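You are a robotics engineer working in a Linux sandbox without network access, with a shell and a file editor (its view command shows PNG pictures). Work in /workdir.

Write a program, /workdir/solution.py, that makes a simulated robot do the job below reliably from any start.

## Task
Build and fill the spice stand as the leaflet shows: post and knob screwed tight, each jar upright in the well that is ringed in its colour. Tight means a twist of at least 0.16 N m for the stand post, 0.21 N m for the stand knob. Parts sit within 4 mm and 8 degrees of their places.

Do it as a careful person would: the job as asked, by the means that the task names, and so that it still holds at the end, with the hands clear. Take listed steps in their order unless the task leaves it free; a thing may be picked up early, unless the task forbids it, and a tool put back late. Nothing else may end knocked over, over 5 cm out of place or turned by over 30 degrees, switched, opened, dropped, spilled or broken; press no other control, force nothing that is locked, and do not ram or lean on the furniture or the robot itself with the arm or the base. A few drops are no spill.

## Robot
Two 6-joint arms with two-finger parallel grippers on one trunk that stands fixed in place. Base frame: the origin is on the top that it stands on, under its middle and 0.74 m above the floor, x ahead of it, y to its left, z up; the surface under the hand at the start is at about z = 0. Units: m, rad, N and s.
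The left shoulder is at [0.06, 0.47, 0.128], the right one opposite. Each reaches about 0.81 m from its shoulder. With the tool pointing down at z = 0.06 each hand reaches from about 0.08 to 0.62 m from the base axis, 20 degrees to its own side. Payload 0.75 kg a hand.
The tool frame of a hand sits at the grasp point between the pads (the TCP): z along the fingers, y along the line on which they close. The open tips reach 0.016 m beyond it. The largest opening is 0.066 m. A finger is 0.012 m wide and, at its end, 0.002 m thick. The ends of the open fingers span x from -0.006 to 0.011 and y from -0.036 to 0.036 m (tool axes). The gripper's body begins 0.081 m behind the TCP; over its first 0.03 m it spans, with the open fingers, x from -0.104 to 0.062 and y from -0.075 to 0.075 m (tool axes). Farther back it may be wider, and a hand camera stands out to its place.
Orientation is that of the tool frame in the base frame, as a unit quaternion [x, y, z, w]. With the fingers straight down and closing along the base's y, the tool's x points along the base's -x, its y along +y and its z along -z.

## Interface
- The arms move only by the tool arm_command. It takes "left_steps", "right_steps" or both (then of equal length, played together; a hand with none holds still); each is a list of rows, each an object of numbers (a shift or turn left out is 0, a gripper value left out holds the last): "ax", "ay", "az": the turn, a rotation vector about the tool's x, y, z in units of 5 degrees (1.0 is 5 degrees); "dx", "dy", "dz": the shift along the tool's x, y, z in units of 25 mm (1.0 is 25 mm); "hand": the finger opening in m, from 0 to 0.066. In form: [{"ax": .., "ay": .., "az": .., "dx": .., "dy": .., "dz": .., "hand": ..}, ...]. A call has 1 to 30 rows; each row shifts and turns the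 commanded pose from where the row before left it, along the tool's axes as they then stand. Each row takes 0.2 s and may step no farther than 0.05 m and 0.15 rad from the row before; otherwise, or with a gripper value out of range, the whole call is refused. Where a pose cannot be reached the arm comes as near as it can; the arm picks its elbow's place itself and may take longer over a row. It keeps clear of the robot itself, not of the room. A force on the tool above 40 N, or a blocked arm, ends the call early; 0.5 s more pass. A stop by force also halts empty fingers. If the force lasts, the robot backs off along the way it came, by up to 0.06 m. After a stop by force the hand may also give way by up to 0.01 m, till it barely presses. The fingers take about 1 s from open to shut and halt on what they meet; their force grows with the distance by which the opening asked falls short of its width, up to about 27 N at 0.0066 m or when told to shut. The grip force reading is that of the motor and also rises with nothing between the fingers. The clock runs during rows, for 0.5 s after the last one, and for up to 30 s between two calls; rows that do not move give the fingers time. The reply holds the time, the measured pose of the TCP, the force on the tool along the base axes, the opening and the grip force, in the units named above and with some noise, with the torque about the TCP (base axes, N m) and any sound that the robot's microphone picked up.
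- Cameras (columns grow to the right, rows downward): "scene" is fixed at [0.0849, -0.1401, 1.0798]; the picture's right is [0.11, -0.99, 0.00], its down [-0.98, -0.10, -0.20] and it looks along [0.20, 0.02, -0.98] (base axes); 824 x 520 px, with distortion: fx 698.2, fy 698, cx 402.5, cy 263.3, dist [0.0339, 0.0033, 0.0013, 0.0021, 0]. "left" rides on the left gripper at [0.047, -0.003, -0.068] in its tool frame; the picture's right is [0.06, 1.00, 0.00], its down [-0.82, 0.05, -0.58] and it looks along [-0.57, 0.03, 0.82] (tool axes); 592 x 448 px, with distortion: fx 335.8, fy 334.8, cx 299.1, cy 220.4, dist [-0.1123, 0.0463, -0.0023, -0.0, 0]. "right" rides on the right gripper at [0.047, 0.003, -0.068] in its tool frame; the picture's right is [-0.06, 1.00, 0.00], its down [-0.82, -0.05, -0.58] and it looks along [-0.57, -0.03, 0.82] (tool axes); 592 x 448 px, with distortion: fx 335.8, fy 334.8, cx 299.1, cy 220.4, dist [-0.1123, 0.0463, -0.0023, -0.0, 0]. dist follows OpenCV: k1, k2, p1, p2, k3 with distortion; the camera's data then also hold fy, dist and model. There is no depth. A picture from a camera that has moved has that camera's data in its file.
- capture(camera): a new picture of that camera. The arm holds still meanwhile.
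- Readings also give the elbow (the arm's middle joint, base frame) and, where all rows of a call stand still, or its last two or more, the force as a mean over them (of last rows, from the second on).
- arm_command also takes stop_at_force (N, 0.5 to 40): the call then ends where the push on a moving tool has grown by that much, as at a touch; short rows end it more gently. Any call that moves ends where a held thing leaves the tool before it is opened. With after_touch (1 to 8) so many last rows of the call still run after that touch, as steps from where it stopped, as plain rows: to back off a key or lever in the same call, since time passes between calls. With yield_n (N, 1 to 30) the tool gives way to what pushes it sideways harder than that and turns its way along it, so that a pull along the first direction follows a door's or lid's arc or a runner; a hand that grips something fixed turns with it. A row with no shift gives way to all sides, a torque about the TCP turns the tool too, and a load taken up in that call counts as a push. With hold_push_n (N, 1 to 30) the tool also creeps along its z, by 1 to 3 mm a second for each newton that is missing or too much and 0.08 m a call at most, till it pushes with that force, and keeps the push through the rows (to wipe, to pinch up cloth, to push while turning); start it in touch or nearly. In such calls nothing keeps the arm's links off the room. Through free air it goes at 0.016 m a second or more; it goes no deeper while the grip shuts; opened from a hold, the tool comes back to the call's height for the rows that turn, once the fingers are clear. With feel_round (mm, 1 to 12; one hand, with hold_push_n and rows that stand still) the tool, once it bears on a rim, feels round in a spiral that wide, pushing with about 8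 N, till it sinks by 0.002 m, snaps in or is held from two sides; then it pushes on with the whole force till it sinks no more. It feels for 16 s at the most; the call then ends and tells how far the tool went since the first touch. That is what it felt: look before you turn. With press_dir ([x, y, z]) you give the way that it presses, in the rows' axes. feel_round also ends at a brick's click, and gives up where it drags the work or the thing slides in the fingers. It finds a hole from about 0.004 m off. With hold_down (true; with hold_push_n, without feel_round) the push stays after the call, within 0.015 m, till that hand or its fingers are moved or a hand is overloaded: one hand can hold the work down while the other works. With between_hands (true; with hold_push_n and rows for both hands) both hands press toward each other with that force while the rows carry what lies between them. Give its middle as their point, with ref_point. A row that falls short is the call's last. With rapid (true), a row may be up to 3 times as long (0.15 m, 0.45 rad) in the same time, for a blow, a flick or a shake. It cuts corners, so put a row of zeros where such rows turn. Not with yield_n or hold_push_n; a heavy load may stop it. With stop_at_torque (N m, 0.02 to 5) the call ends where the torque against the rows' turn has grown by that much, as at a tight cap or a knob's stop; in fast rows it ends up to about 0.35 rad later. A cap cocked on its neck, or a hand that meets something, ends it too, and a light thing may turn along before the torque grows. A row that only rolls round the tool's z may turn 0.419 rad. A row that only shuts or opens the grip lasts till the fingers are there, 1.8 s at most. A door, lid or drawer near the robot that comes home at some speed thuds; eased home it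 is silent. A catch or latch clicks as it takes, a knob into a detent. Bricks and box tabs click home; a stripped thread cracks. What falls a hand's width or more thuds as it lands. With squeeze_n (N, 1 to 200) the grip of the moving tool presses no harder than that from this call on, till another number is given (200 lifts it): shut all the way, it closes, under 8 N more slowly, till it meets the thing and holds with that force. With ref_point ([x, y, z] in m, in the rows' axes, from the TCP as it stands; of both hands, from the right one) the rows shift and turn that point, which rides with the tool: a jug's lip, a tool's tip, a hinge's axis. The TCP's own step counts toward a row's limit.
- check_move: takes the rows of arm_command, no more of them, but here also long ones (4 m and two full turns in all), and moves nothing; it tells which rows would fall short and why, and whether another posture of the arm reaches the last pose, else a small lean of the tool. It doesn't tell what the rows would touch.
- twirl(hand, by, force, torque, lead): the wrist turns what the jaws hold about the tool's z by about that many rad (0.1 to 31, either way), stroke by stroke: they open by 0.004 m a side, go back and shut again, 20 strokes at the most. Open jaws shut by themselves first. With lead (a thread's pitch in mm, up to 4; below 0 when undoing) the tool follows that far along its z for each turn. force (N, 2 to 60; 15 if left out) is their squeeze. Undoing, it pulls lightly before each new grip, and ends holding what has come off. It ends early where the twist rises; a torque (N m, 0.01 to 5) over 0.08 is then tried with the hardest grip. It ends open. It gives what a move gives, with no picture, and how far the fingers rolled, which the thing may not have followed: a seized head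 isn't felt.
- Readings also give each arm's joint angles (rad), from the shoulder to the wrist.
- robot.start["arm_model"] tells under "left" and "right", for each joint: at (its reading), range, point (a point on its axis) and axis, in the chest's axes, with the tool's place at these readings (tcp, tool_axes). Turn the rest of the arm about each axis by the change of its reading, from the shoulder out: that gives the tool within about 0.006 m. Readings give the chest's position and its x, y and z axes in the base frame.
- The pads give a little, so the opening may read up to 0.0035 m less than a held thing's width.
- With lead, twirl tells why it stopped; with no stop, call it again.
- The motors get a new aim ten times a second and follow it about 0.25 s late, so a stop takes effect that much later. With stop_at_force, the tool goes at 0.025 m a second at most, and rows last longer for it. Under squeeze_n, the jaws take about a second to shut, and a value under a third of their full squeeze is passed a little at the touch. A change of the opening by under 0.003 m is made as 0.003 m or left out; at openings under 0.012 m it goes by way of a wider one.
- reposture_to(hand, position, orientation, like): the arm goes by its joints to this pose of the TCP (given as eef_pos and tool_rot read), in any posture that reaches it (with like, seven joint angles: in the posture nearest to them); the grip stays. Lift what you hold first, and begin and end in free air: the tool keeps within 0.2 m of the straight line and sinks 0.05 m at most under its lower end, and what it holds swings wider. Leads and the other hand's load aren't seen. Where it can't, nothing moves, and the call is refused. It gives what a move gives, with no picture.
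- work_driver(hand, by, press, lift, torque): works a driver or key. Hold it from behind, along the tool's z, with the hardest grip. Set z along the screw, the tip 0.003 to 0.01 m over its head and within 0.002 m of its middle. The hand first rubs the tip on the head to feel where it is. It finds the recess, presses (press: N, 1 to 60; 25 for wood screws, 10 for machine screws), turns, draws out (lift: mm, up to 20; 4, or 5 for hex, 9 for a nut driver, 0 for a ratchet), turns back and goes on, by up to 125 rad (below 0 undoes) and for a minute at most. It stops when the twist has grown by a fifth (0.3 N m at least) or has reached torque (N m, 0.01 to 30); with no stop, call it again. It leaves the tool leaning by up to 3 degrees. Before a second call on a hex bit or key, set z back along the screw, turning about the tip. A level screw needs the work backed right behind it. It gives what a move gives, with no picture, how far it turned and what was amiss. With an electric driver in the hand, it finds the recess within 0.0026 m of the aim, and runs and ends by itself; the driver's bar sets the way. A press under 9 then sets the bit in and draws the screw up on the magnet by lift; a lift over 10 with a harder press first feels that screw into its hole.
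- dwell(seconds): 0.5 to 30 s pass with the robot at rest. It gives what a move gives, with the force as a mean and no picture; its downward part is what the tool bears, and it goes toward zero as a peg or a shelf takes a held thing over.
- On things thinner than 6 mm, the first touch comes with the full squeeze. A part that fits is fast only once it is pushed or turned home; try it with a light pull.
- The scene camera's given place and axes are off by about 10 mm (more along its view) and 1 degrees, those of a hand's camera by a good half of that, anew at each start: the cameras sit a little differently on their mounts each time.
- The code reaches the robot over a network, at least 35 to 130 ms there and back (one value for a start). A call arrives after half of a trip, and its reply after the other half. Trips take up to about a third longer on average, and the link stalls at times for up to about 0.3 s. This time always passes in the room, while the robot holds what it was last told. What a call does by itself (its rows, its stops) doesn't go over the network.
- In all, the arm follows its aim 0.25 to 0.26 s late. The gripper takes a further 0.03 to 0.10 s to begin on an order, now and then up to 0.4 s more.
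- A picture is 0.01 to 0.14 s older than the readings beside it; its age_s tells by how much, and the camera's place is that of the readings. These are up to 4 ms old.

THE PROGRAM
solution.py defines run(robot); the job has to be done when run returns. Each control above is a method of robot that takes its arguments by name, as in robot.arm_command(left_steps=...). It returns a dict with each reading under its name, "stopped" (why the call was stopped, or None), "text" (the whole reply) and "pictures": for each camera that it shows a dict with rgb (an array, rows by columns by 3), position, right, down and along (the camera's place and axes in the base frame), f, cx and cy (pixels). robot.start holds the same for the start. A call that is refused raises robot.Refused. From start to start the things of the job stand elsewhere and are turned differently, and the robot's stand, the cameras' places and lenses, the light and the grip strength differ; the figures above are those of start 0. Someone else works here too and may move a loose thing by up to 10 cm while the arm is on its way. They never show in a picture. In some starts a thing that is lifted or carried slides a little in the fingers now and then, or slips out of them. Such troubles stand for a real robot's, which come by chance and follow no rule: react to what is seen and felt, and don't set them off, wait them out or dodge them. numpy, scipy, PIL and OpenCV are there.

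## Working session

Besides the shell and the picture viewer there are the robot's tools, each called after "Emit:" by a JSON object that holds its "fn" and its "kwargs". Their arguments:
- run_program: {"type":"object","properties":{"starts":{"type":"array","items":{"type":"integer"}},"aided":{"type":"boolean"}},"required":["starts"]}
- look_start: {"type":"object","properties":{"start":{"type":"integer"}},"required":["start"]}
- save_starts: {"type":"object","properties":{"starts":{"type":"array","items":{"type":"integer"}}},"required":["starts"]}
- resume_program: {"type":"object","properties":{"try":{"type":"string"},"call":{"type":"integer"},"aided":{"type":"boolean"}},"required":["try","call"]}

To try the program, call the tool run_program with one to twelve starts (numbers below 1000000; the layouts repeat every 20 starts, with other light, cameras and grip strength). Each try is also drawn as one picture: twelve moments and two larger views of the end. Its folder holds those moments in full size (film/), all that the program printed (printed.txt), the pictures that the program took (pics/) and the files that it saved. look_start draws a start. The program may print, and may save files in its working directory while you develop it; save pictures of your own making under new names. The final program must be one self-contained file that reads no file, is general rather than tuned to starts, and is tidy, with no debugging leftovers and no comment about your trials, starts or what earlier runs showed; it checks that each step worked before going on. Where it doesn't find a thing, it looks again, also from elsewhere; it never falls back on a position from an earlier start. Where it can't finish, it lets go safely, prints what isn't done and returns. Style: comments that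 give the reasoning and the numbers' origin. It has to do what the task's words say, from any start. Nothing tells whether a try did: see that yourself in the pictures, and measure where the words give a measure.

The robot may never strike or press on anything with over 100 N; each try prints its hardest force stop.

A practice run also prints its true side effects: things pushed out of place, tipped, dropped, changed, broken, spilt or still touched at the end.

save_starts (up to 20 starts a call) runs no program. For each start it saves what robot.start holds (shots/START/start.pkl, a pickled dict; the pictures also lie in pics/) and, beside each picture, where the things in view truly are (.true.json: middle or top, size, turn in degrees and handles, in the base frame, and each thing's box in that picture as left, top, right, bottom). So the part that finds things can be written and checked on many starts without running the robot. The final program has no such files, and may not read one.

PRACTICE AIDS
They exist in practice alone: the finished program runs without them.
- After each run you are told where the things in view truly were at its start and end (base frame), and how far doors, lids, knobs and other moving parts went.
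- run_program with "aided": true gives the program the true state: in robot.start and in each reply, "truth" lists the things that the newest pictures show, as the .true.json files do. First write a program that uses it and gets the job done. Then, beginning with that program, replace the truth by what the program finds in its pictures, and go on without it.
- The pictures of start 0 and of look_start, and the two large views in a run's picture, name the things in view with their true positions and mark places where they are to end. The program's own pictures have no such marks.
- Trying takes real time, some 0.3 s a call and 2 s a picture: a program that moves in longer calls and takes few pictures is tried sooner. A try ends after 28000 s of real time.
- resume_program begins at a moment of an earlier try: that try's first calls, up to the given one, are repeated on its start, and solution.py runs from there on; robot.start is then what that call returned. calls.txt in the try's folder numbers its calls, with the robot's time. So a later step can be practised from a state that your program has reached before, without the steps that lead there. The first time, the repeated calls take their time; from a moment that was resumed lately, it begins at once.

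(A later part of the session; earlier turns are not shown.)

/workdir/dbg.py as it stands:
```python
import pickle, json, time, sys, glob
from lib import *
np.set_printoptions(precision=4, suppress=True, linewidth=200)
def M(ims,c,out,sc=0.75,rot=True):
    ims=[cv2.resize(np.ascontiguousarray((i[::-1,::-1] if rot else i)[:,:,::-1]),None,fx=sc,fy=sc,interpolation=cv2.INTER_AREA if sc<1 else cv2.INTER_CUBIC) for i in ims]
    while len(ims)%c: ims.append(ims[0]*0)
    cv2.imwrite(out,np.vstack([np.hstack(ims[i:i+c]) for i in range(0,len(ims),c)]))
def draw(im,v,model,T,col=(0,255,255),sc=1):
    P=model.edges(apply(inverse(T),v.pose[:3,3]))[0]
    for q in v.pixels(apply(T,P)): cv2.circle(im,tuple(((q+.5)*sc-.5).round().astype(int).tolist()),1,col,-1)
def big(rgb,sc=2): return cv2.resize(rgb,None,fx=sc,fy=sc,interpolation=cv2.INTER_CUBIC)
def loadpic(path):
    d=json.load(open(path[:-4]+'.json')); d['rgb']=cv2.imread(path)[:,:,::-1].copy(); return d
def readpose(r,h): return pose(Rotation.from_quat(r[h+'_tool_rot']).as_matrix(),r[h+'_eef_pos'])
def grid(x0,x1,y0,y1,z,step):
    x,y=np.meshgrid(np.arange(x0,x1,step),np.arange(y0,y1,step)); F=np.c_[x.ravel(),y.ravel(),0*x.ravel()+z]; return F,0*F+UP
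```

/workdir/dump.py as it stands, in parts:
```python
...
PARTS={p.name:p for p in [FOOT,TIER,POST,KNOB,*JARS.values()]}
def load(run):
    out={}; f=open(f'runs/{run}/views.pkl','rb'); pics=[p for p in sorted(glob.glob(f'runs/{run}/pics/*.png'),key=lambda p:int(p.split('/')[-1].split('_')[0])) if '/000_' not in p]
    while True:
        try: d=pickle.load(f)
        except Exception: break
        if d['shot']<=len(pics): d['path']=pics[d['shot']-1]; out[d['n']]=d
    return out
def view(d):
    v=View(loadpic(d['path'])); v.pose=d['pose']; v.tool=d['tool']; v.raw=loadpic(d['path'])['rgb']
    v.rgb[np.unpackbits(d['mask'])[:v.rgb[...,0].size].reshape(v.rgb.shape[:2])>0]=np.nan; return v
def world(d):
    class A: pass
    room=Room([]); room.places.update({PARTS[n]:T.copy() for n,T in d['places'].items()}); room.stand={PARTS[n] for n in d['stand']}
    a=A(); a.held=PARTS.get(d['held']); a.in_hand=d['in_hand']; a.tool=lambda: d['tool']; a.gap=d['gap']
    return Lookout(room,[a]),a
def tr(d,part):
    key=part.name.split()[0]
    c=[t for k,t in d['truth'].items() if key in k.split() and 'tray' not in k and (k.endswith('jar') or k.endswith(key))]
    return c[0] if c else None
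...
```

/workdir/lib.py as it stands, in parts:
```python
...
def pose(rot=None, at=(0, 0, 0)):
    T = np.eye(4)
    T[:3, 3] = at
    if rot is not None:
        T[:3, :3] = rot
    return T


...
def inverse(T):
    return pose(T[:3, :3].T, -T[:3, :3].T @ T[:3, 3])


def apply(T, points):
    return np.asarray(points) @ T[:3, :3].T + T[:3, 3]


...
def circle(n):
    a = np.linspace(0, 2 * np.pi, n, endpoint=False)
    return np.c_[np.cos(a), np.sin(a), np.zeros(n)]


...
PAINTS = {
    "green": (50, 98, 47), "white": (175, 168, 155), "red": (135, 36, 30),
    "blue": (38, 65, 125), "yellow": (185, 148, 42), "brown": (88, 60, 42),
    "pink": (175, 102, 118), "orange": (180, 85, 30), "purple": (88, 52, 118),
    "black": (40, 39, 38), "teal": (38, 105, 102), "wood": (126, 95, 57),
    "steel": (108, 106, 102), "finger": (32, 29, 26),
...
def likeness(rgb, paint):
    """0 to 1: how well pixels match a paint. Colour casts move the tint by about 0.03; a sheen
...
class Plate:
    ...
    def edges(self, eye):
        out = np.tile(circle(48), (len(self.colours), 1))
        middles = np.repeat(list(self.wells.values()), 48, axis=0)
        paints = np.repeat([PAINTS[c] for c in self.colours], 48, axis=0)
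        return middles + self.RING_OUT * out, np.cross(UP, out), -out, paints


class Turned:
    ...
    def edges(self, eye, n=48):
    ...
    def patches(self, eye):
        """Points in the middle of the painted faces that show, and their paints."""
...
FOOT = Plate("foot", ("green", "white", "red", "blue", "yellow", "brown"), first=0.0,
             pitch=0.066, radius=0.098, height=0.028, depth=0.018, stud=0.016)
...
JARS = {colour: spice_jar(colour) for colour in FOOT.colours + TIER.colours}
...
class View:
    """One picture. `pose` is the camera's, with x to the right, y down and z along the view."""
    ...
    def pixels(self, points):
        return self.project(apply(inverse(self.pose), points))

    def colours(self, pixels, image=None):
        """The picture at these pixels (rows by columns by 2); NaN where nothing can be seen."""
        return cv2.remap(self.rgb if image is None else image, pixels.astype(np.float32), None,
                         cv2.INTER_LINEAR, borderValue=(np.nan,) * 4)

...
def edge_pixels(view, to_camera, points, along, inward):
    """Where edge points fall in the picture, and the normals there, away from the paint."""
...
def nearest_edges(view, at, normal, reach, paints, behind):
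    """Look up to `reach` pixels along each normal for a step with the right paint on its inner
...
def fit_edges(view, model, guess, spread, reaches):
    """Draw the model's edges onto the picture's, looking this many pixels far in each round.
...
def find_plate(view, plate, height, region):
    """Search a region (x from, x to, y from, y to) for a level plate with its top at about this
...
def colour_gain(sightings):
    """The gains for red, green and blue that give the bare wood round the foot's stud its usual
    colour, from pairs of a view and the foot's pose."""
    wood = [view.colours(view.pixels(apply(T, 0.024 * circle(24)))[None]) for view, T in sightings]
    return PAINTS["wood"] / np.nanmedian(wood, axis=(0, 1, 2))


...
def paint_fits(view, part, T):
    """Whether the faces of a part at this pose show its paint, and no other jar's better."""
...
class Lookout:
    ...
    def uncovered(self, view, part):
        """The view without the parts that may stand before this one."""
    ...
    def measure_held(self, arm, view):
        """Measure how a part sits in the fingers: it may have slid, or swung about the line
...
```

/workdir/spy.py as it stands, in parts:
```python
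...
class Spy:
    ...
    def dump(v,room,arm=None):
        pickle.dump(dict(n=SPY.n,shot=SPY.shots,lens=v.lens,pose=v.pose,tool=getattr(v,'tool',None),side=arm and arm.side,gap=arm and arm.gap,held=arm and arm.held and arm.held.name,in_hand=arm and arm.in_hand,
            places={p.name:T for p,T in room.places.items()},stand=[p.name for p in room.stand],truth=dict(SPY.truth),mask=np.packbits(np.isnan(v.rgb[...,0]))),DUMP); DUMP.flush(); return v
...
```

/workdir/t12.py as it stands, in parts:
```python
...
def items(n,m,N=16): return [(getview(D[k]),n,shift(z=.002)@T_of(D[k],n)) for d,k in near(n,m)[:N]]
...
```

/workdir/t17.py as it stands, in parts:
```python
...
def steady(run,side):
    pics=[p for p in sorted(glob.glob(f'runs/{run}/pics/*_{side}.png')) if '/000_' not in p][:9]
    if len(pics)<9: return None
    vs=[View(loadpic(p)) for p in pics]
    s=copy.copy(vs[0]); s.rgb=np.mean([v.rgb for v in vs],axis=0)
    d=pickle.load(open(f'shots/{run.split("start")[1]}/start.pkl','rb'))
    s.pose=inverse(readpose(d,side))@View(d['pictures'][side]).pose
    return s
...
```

View /workdir/v.png

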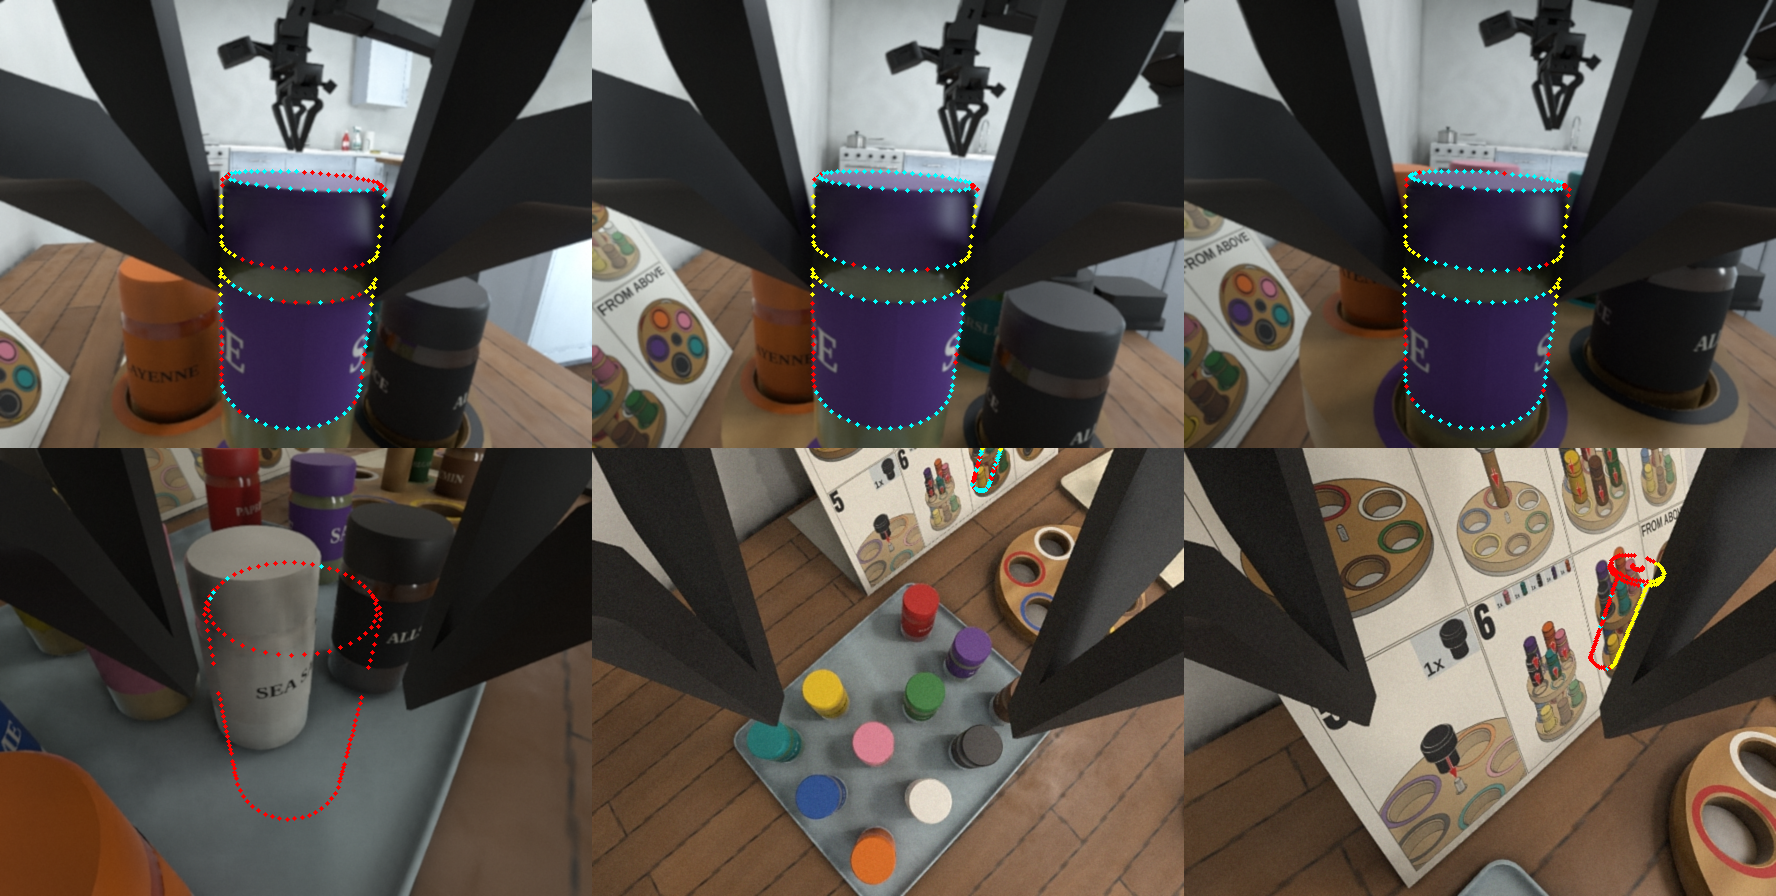

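```bash
cd /workdir && cat > t24.py <<'E'
import re,glob,sys,collections,numpy as np
S=collections.defaultdict(list)
for f in sum((glob.glob(f'runs/{r}_*/log.txt') for r in sys.argv[1:]),[]):
    for l in open(f):
        m=re.match(r'\s+(\d+) (near|anywhere) (\w+)(?: jar)? (?:shown ([\d.]+) )?(\d+) ([\d.]+) err \[(.*?)\]',l)
        if m:
            e=np.linalg.norm([int(x) for x in m[7].split()]); S[(m[2],m[3],e<20)].append((float(m[6]),int(m[5])))
        m=re.match(r'\s+(\d+) held \[.*?\] \[.*?\] (\d+) ([\d.]+) gap ([\d.]+)',l)
        if m: S[('held',cur,True)].append((float(m[3]),int(m[2])))
        m=re.match(r'\[.*\] pick \w+ (\w+)',l)
        if m: cur=m[1]
for k in sorted(S):
    a=np.array(S[k]); print(*k,len(a),'share',np.percentile(a[:,0],[0,2,10,50,100]).round(2),'hits',np.percentile(a[:,1],[0,10,50,100]).round())
E
python3 t24.py 022 | grep -v -E 'anywhere (blue|green|red|teal|orange|pink|yellow) True'
```

```text
anywhere black True 7 share [0.81 0.81 0.82 0.86 0.92] hits [133. 135. 138. 155.]
anywhere brown False 2 share [0.41 0.41 0.41 0.42 0.43] hits [35. 35. 36. 36.]
anywhere brown True 7 share [0.75 0.75 0.76 0.84 0.93] hits [ 43.  60. 101. 137.]
anywhere foot False 3 share [1. 1. 1. 1. 1.] hits [282. 283. 288. 288.]
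anywhere foot True 5 share [0.95 0.95 0.97 1.   1.  ] hits [274. 276. 284. 288.]
anywhere knob False 39 share [0.4  0.41 0.42 0.54 0.93] hits [ 25.  29.  69. 169.]
anywhere knob True 7 share [0.62 0.62 0.63 0.73 0.98] hits [ 43.  55. 103. 136.]
anywhere post False 6 share [0.42 0.42 0.44 0.56 0.62] hits [44. 44. 45. 90.]
anywhere post True 7 share [0.83 0.83 0.84 0.89 0.97] hits [ 85.  89. 159. 170.]
anywhere purple True 7 share [0.78 0.78 0.78 0.8  0.86] hits [138. 138. 142. 149.]
anywhere tier False 18 share [0.28 0.28 0.28 0.34 0.83] hits [64. 66. 76. 98.]
anywhere tier True 7 share [0.98 0.98 0.98 1.   1.  ] hits [187. 216. 238. 240.]
anywhere white True 7 share [0.68 0.68 0.69 0.84 0.97] hits [101. 103. 135. 152.]
held black True 20 share [0.79 0.79 0.84 0.93 0.99] hits [ 88.  93. 101. 113.]
held blue True 20 share [0.67 0.67 0.74 0.9  0.95] hits [ 76.  85.  93. 105.]
held brown True 21 share [0.85 0.85 0.86 0.9  0.95] hits [ 89.  92.  95. 107.]
held green True 26 share [0.77 0.78 0.84 0.9  0.95] hits [ 82.  88.  98. 104.]
held knob True 23 share [0.85 0.85 0.86 0.88 0.95] hits [84. 85. 88. 96.]
held orange True 31 share [0.84 0.85 0.86 0.93 0.99] hits [ 89.  91.  97. 110.]
held pink True 24 share [0.78 0.79 0.88 0.94 0.97] hits [ 88.  94. 100. 112.]
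held post True 32 share [0.7  0.71 0.71 0.81 0.86] hits [ 95.  98. 111. 122.]
held purple True 27 share [0.56 0.57 0.59 0.86 0.9 ] hits [ 63.  68.  91. 104.]
held red True 26 share [0.61 0.62 0.66 0.8  0.94] hits [ 73.  76.  92. 104.]
held teal True 26 share [0.86 0.86 0.89 0.93 0.98] hits [ 93.  94.  98. 110.]
held tier True 21 share [0.76 0.78 0.82 0.9  0.95] hits [121. 126. 139. 159.]
held white True 27 share [0.63 0.64 0.65 0.81 0.91] hits [56. 61. 73. 82.]
held yellow True 24 share [0.79 0.8  0.85 0.92 0.96] hits [83. 91. 96. 99.]
near black True 86 share [0.65 0.72 0.8  0.88 0.95] hits [ 25.  69. 121. 168.]
near blue True 75 share [0.55 0.61 0.72 0.8  0.9 ] hits [ 36.  90. 124. 151.]
near brown True 42 share [0.71 0.73 0.77 0.86 0.93] hits [ 48.  86. 132. 149.]
near foot True 274 share [0.61 0.65 0.8  0.99 1.  ] hits [ 23.  32.  90. 285.]
near green True 65 share [0.64 0.69 0.73 0.84 0.94] hits [ 27.  55. 125. 156.]
near knob True 106 share [0.7  0.75 0.78 0.86 0.98] hits [ 34.  92. 129. 146.]
near orange True 67 share [0.7  0.7  0.77 0.88 0.95] hits [ 37.  68. 135. 166.]
near pink True 105 share [0.67 0.71 0.78 0.86 0.97] hits [ 32.  55. 126. 158.]
near post False 2 share [0.46 0.46 0.47 0.5  0.55] hits [31. 32. 34. 37.]
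near post True 101 share [0.64 0.65 0.72 0.77 0.9 ] hits [ 85. 107. 120. 173.]
near purple True 111 share [0.59 0.64 0.72 0.85 0.94] hits [ 27.  51. 103. 157.]
near red True 78 share [0.64 0.7  0.75 0.81 0.94] hits [ 25.  66. 126. 145.]
near teal True 88 share [0.66 0.71 0.79 0.85 0.91] hits [ 27.  70. 135. 153.]
near tier True 222 share [0.74 0.81 0.91 0.98 1.  ] hits [ 22.  38.  82. 225.]
near white True 79 share [0.64 0.71 0.75 0.88 0.98] hits [ 40.  60. 114. 138.]
near yellow True 62 share [0.69 0.72 0.77 0.82 0.96] hits [ 28.  44. 127. 155.]
```

```bash
cd /workdir && python3 - <<'E'
from dump import *
D=load('022_start108'); d=D[786]; v=view(d); part=JARS['purple']; T=d['tool']@D[784]['in_hand']
f=fit_edges(v,part,T,[0.005]*3+[0.06,0.06,1e-6],(6,3,2,1.5)); print(f.hits,f.share); T=f.pose
points,along,inward,paints=part.edges(apply(inverse(T),v.pose[:3,3])); C=inverse(v.pose)@T
at,n=edge_pixels(v,lambda p:apply(C,p),points,along,inward); off,mer,ins=nearest_edges(v,at,n,4,paints,None)
inn=v.colours((at-3*n)[None])[0]; out=v.colours((at+3*n)[None])[0]
for i in range(0,len(at),3):
    if ins[i]: print((points[i]*1000).round(),round(off[i],1),round(mer[i],2),inn[i].round(),out[i].round(),likeness(inn[i],paints[i]).round(2))
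E
```

```text
101 0.8559322033898306
[ 1. 20. 20.] -0.2 0.75 [33. 21. 49.] [42. 42. 36.] 0.74
[-7. 19. 20.] -0.2 0.77 [41. 26. 61.] [52. 52. 46.] 0.75
[-14.  14.  20.] -0.1 0.72 [46. 32. 69.] [61. 59. 60.] 0.7
[-18.   8.  20.] 0.6 0.68 [54. 40. 76.] [44. 35. 26.] 0.72
[19.  7. 20.] 1.0 0.47 [39. 29. 50.] [20. 16.  8.] 0.72
[14. 14. 20.] 0.3 0.68 [33. 22. 47.] [48. 43. 33.] 0.75
[ 8. 18. 20.] -0.1 0.72 [32. 20. 46.] [37. 35. 32.] 0.74
[ 1. 20. 53.] 0.0 0.76 [40. 26. 59.] [57. 58. 48.] 0.81
[-7. 19. 53.] -0.0 0.68 [45. 30. 69.] [62. 65. 53.] 0.66
[-14.  14.  53.] -0.1 0.6 [43. 33. 64.] [49. 51. 42.] 0.59
[14. 14. 53.] -0.1 0.66 [34. 23. 45.] [55. 54. 44.] 0.74
[ 8. 18. 53.] 0.0 0.76 [36. 24. 52.] [55. 56. 48.] 0.8
[ 0. 20. 60.] 0.5 0.67 [36. 26. 50.] [41. 42. 34.] 0.74
[-7. 18. 60.] 1.6 0.45 [34. 24. 46.] [46. 47. 41.] 0.72
[-14.  14.  60.] 0.4 0.13 [17. 10. 28.] [12. 12.  8.] 0.15
[ 8. 18. 60.] 0.4 0.51 [37. 28. 50.] [44. 44. 39.] 0.68
[-20.   3.  76.] -3.8 0.22 [57. 62. 73.] [37. 59. 61.] 0.1
[-2. 19. 76.] -0.4 0.3 [119. 111. 145.] [45. 32. 66.] 0.3
[-9. 17. 76.] -0.2 0.29 [123. 115. 145.] [59. 50. 83.] 0.27
[-15.  12.  76.] -0.1 0.24 [125. 120. 148.] [38. 33. 52.] 0.23
[-18.   5.  76.] 1.5 0.11 [135. 136. 159.] [62. 76. 81.] 0.14
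[-19.  -2.  76.] -0.4 0.2 [127. 123. 150.] [157. 172. 185.] 0.21
[-17.  -9.  76.] -0.2 0.23 [125. 118. 149.] [167. 182. 196.] 0.25
[-12. -15.  76.] -0.4 0.26 [124. 117. 151.] [158. 173. 186.] 0.27
[ -5. -18.  76.] 0.0 0.12 [125. 115. 151.] [149. 108. 127.] 0.3
[  2. -19.  76.] 0.2 0.34 [122. 111. 147.] [98. 61. 72.] 0.32
[  9. -17.  76.] 0.4 0.36 [119. 108. 143.] [100.  64.  73.] 0.33
[ 15. -12.  76.] -0.0 0.31 [118. 107. 141.] [160. 156. 154.] 0.33
[18. -5. 76.] 1.6 0.1 [114. 104. 136.] [186. 130. 103.] 0.33
[19.  2. 76.] -0.2 0.17 [ 99.  90. 108.] [131.  78.  51.] 0.26
[17.  9. 76.] -0.2 0.31 [114. 103. 131.] [40. 37. 45.] 0.32
[12. 15. 76.] -0.1 0.33 [110. 101. 134.] [27. 20. 36.] 0.32
[ 5. 18. 76.] -0.1 0.36 [114. 104. 140.] [32. 22. 47.] 0.36
[-19.   5.  24.] 0.7 0.62 [57. 43. 82.] [38. 30. 55.] 0.66
[-19.   5.  31.] -0.8 0.14 [112. 111. 120.] [80. 67. 53.] 0.14
[-19.   5.  39.] -0.3 0.61 [54. 42. 79.] [86. 73. 56.] 0.6
[20.  4. 21.] -0.9 0.39 [40. 30. 50.] [42. 28. 40.] 0.69
[20.  4. 29.] 0.4 0.25 [50. 39. 57.] [93. 73. 49.] 0.48
[20.  4. 36.] 0.7 0.23 [57. 47. 63.] [66. 33. 15.] 0.37
[20.  4. 44.] 0.8 0.4 [40. 29. 51.] [37. 16.  8.] 0.73
[-19.   5.  74.] -2.5 0.22 [37. 38. 50.] [nan nan nan] 0.16
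[19.  4. 74.] -0.7 0.08 [37. 31. 36.] [99. 57. 33.] 0.13
```

```bash
cd /workdir && python3 - <<'E'
from dump import *
import lib
D=load('022_start108')
part=JARS['purple']
# gain from the calibration's own views is not stored: estimate from a view of the foot
d=[d for d in D.values() if d['side']=='left'][0]; v=view(d); gain=colour_gain([(v,d['places']['foot'])]); print(gain)
fe=lib.fit_edges
def g(*a):
    f=fe(*a); print('   fit',f.hits,round(f.share,2),(inverse(a[0].tool)@f.pose)[:3,3]*1000,paint_fits(a[0],a[1],f.pose)); return f
lib.fit_edges=g
for n in (757,786):
  for G in (1,gain):
    d=D[n]; v=view(d); v.rgb=(v.rgb*G).astype(np.float32); L,a=world(d)
    try: f=L.measure_held(a,v); print(n,f.hits,f.share)
    except Trouble as t: print(n,t)
E
```

```text
[0.8019 0.759  0.6933]
   fit 87 0.74 [36.58    0.752  51.2365] True
   fit 68 0.54 [38.8289  0.8576 54.8142] True
   fit 69 0.54 [38.7995  0.8669 54.8225] True
   fit 53 0.43 [41.8772  1.0133 50.8552] True
   fit 69 0.54 [38.8125  0.923  54.8859] True
   fit 30 0.3 [41.0078 -1.5437 46.2988] True
757 87 0.7372881355932204
   fit 89 0.75 [36.571   0.697  51.2441] True
   fit 68 0.54 [38.8317  0.9974 54.9172] True
   fit 69 0.54 [38.8051  0.9834 54.8966] True
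   fit 46 0.38 [43.6319  1.8356 48.4268] True
   fit 89 0.75 [36.573   0.7005 51.2447] True
   fit 35 0.35 [42.2815  0.8701 45.8176] True
757 89 0.7542372881355932
   fit 97 0.82 [36.5618  0.5561 51.1528] True
   fit 66 0.52 [38.7173  0.811  54.4977] True
   fit 68 0.54 [38.6945  0.7991 54.4729] True
   fit 99 0.84 [36.5806  0.574  51.14  ] True
   fit 64 0.52 [37.7938  0.2828 53.0919] True
   fit 52 0.43 [43.1908  1.6157 48.5473] True
786 99 0.8389830508474576
   fit 84 0.71 [36.5596  0.4682 51.172 ] True
   fit 63 0.5 [38.705   0.8736 54.5496] True
   fit 64 0.51 [38.6923  0.849  54.5504] True
   fit 86 0.73 [36.5889  0.4805 51.1544] True
   fit 59 0.48 [37.8015  0.2138 53.1753] True
   fit 61 0.48 [38.6676  0.7915 54.5909] True
786 86 0.7288135593220338
```

```bash
cd /workdir && python3 - <<'E'
from dump import *
import lib
run='022_start108'
pics=[p for p in sorted(glob.glob(f'runs/{run}/pics/*_left.png')) if '/000_' not in p][:10]
S=[]
for p in pics:
    v=View(loadpic(p)); f=find_plate(v,FOOT,0.028,(0.15,0.5,-0.3,0.1))
    if f.hits>120: S.append((v,f.pose)); print(p[-14:],colour_gain([(v,f.pose)]))
gain=colour_gain(S); print(gain)
D=load(run)
fe=lib.fit_edges
def g(*a):
    f=fe(*a); print('   fit',f.hits,round(f.share,2),(inverse(a[0].tool)@f.pose)[:3,3]*1000,paint_fits(a[0],a[1],f.pose)); return f
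lib.fit_edges=g
for n in (757,786):
    d=D[n]; v=view(d); v.rgb=(v.rgb*gain).astype(np.float32); L,a=world(d)
    try: f=L.measure_held(a,v); print(n,f.hits,f.share)
    except Trouble as t: print(n,t)
E
```

```text
s/010_left.png [0.7534 0.6782 0.5606]
s/013_left.png [0.8344 0.7643 0.6602]
s/015_left.png [0.8413 0.7671 0.665 ]
s/017_left.png [0.8482 0.805  0.7419]
s/019_left.png [0.8599 0.814  0.7575]
s/022_left.png [0.9067 0.8628 0.7994]
s/024_left.png [0.832  0.7367 0.6098]
s/027_left.png [0.8618 0.7665 0.6299]
s/029_left.png [0.7691 0.6801 0.5623]
s/059_left.png [0.8    0.7566 0.6918]
[0.8374 0.7695 0.6828]
   fit 65 0.55 [36.5326  0.6917 51.2697] False
   fit 64 0.5 [38.828   1.0941 54.9277] True
   fit 64 0.51 [38.7932  1.0468 54.9316] True
   fit 42 0.35 [43.6418  1.9417 48.4587] True
   fit 65 0.55 [36.5329  0.687  51.2702] False
   fit 20 0.2 [43.1948  0.7355 47.2706] True
757 the purple jar is not seen in the fingers
   fit 70 0.59 [36.5507  0.4358 51.1767] False
   fit 58 0.46 [38.655   0.5896 54.6502] True
   fit 61 0.48 [38.6586  0.5929 54.6115] True
   fit 68 0.58 [36.5879  0.4414 51.1637] False
   fit 54 0.44 [37.9169  0.1481 53.342 ] True
   fit 59 0.47 [38.6263  0.5831 54.6579] True
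786 the purple jar is not seen in the fingers
```

```bash
cd /workdir && cat > t25.py <<'E'
from dump import *
import os
def ref(S,pts): return np.nanmedian([v.colours(v.pixels(apply(T,pts))[None]) for v,T in S],axis=(0,1,2))
R=[]
for run in sorted(os.path.basename(p) for p in glob.glob('runs/022_*')+glob.glob('runs/017_*')+glob.glob('runs/020_*')):
  D=load(run)
  for side in ('left','right'):
    pics=[p for p in sorted(glob.glob(f'runs/{run}/pics/*_{side}.png')) if '/000_' not in p][:9]
    S=[]
    for p in pics:
        v=View(loadpic(p)); f=find_plate(v,FOOT,0.028,(0.15,0.5,-0.3,0.17))
        if f.hits>120: S.append((v,f.pose))
    if len(S)<4: continue
    wood=ref(S,0.024*circle(24)); rings={c:ref(S,FOOT.wells[c]+0.0258*circle(24)) for c in FOOT.colours}
    # colours of the parts in near views
    C=collections.defaultdict(list)
    for d in D.values():
        if d['side']!=side: continue
        v=None
        for name,T in d['places'].items():
            t=tr(d,PARTS[name])
            if 'jar' in name and name not in d['stand'] and t and np.linalg.norm(np.array(t['centre'][:2])-T[:2,3])<0.012 and len(C[name])<10 and np.linalg.norm(T[:3,3]-d['pose'][:3,3])<0.4:
                v=v or view(d); p=PARTS[name]; L,a=world(d); u=L.uncovered(v,p); pts,_=p.patches(apply(inverse(T),v.pose[:3,3]))
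                rgb=u.colours(u.pixels(apply(T,pts))[None])[0]; rgb=rgb[np.isfinite(rgb[:,0])]
                if len(rgb)>8: C[name].append(rgb)
    R.append((run,side,wood,rings,{k:np.vstack(x) for k,x in C.items() if x}))
pickle.dump(R,open('tmp/col.pkl','wb'))
E
python3 t25.py; python3 - <<'E'
from dump import *
R=pickle.load(open('tmp/col.pkl','rb'))
W=np.mean([r[3]['white'] for r in R],axis=0); print('white ring',W,'wood',np.mean([r[2] for r in R],axis=0))
for run,side,wood,rings,C in R:
    out=[]
    gw=PAINTS['wood']/wood; gr=np.array(PAINTS['white'])/np.mean(PAINTS['white'])*W.mean()/rings['white']
    for g in (gw,gr,np.sqrt(gw*gr)):
        l={k:likeness(x*g,PAINTS[k.split()[0]]).mean() for k,x in C.items()}
        out.append(f"{np.mean(list(l.values())):.2f} min {min(l.values()):.2f} {min(l,key=l.get)[:4]}" if l else '')
    print(run,side[0],gw.round(2),gr.round(2),*out,sep=' | ')
E
```

```text
white ring [187.6666 181.2075 169.6665] wood [142.787  109.1049  68.0586]
017_start0 | l | [0.89 0.87 0.82] | [1.   0.99 0.99] | 0.76 min 0.59 oran | 0.78 min 0.57 oran | 0.78 min 0.58 oran
017_start0 | r | [0.93 0.88 0.82] | [1.1  1.03 0.98] | 0.72 min 0.46 blue | 0.73 min 0.47 blue | 0.72 min 0.46 blue
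017_start16 | l | [0.88 0.87 0.82] | [1.05 1.05 1.06] | 0.72 min 0.53 blue | 0.78 min 0.66 blue | 0.76 min 0.60 blue
017_start16 | r | [0.97 1.02 1.1 ] | [1.03 1.07 1.1 ] | 0.66 min 0.33 blue | 0.66 min 0.29 blue | 0.66 min 0.31 blue
017_start4 | l | [0.89 0.88 0.83] | [1.02 1.01 0.99] | 0.73 min 0.55 blue | 0.76 min 0.64 blue | 0.76 min 0.60 blue
017_start4 | r | [1.03 1.02 0.97] | [1.13 1.09 1.03] | 0.68 min 0.33 blue | 0.68 min 0.32 blue | 0.68 min 0.33 blue
017_start7 | l | [0.79 0.76 0.73] | [0.91 0.91 0.91] | 0.77 min 0.60 blue | 0.79 min 0.69 blue | 0.79 min 0.65 blue
017_start7 | r | [0.82 0.81 0.82] | [0.96 0.96 0.96] | 0.75 min 0.53 blue | 0.75 min 0.53 blue | 0.75 min 0.53 blue
020_start2 | l | [0.89 0.9  0.86] | [1.03 1.05 1.04] | 0.68 min 0.49 purp | 0.71 min 0.56 oran | 0.70 min 0.54 purp
020_start2 | r | [0.87 0.92 0.94] | [0.98 1.02 1.02] |  |  | 
020_start7 | l | [0.78 0.76 0.73] | [0.91 0.92 0.91] | 0.73 min 0.57 purp | 0.76 min 0.68 pink | 0.75 min 0.64 purp
020_start7 | r | [0.85 0.85 0.85] | [0.95 0.95 0.96] | 0.59 min 0.18 teal | 0.60 min 0.18 teal | 0.60 min 0.18 teal
022_start100 | l | [1.04 1.04 1.01] | [1.19 1.23 1.25] | 0.76 min 0.57 purp | 0.78 min 0.64 purp | 0.78 min 0.62 purp
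022_start100 | r | [0.99 0.99 0.97] | [1.17 1.16 1.13] | 0.78 min 0.53 blue | 0.78 min 0.53 blue | 0.78 min 0.53 blue
022_start102 | l | [0.83 0.92 0.93] | [0.95 1.05 1.12] | 0.73 min 0.57 purp | 0.78 min 0.65 oran | 0.76 min 0.64 purp
022_start102 | r | [0.9  0.92 0.91] | [1.05 1.05 1.04] | 0.75 min 0.49 blue | 0.75 min 0.49 blue | 0.75 min 0.49 blue
022_start103 | l | [0.82 0.83 0.78] | [0.94 0.96 0.97] | 0.71 min 0.48 purp | 0.75 min 0.60 purp | 0.74 min 0.55 purp
022_start103 | r | [0.79 0.81 0.82] | [0.9  0.91 0.93] | 0.75 min 0.48 blue | 0.76 min 0.49 blue | 0.76 min 0.48 blue
022_start107 | l | [0.93 0.87 0.79] | [1.03 0.98 0.95] | 0.75 min 0.51 purp | 0.77 min 0.60 red  | 0.77 min 0.57 purp
022_start107 | r | [0.92 0.91 0.89] | [1.06 1.02 0.99] | 0.85 min 0.78 gree | 0.85 min 0.78 gree | 0.85 min 0.78 gree
022_start108 | l | [0.84 0.77 0.68] | [0.97 0.93 0.89] | 0.73 min 0.52 purp | 0.75 min 0.66 purp | 0.77 min 0.63 purp
022_start108 | r | [0.77 0.73 0.67] | [0.91 0.87 0.82] | 0.73 min 0.27 blue | 0.73 min 0.29 blue | 0.74 min 0.28 blue
022_start113 | l | [0.78 0.75 0.69] | [0.88 0.88 0.85] | 0.81 min 0.64 blue | 0.82 min 0.74 blue | 0.83 min 0.69 blue
022_start113 | r | [0.78 0.77 0.75] | [0.9  0.9  0.86] | 0.59 min 0.59 red  | 0.59 min 0.59 red  | 0.59 min 0.59 red 
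022_start116 | l | [0.92 0.89 0.86] | [1.08 1.05 1.06] | 0.71 min 0.55 blue | 0.76 min 0.66 blue | 0.74 min 0.61 blue
022_start116 | r | [0.98 0.99 1.  ] | [1.09 1.07 1.06] | 0.78 min 0.78 red  | 0.78 min 0.78 red  | 0.78 min 0.78 red 
022_start117 | l | [1.06 0.94 0.83] | [1.22 1.11 1.04] |  |  | 
022_start117 | r | [0.97 0.95 0.91] | [1.07 1.04 0.99] |  |  | 
```

```bash
cd /workdir && python3 - <<'E'
from dump import *
R=pickle.load(open('tmp/col.pkl','rb')); W=np.array([188,181,169.])
A=collections.defaultdict(list)
for run,side,wood,rings,C in R:
    for k,x in C.items(): A[k.split()[0]].append(x*W/rings['white'])
from scipy.optimize import minimize
for k,x in A.items():
    x=np.vstack(x); f=lambda p:-np.log(likeness(x,p)+0.1).mean(); p=minimize(f,PAINTS[k],method='Nelder-Mead',options=dict(initial_simplex=np.array(PAINTS[k])+np.vstack([np.zeros(3),5*np.eye(3)]))).x
    ring=np.median([r[3][k]*W/r[3]['white'] for r in R],axis=0).round() if k in FOOT.colours else ''
    print(k,PAINTS[k],np.median(x,axis=0).round(),p.round(),f'{likeness(x,PAINTS[k]).mean():.2f} -> {likeness(x,p).mean():.2f}','ring',ring, 'cross',max((round(likeness(x,PAINTS[c]).mean(),2),c) for c in JARS if c!=k))
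print(np.median([r[2]*W/r[3]['white'] for r in R],axis=0))
E
```

```text
green (50, 98, 47) [47. 80. 45.] [50. 90. 49.] 0.73 -> 0.78 ring [ 70. 102.  57.] cross (np.float64(0.03), 'white')
white (175, 168, 155) [151. 147. 140.] [146. 141. 133.] 0.85 -> 0.87 ring [188. 181. 169.] cross (np.float64(0.18), 'pink')
blue (38, 65, 125) [ 42.  63. 102.] [ 44.  67. 115.] 0.65 -> 0.73 ring [ 57.  73. 117.] cross (np.float64(0.06), 'white')
yellow (185, 148, 42) [142. 119.  33.] [145. 120.  31.] 0.74 -> 0.80 ring [193. 162.  57.] cross (np.float64(0.06), 'white')
brown (88, 60, 42) [79. 58. 41.] [88. 63. 45.] 0.78 -> 0.80 ring [106.  78.  58.] cross (np.float64(0.2), 'orange')
pink (175, 102, 118) [147.  93. 105.] [143.  89. 101.] 0.84 -> 0.87 ring  cross (np.float64(0.1), 'brown')
orange (180, 85, 30) [151.  86.  39.] [163.  85.  37.] 0.69 -> 0.76 ring  cross (np.float64(0.18), 'brown')
purple (88, 52, 118) [74. 50. 93.] [75. 51. 97.] 0.72 -> 0.80 ring  cross (np.float64(0.04), 'white')
black (40, 39, 38) [46. 45. 43.] [55. 54. 52.] 0.84 -> 0.88 ring  cross (np.float64(0.3), 'white')
teal (38, 105, 102) [35. 98. 96.] [ 37. 105. 103.] 0.73 -> 0.74 ring  cross (np.float64(0.07), 'white')
red (135, 36, 30) [129.  41.  35.] [147.  43.  37.] 0.73 -> 0.74 ring [135.  47.  38.] cross (np.float64(0.07), 'brown')
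[143.7753 109.8249  68.8727]
```

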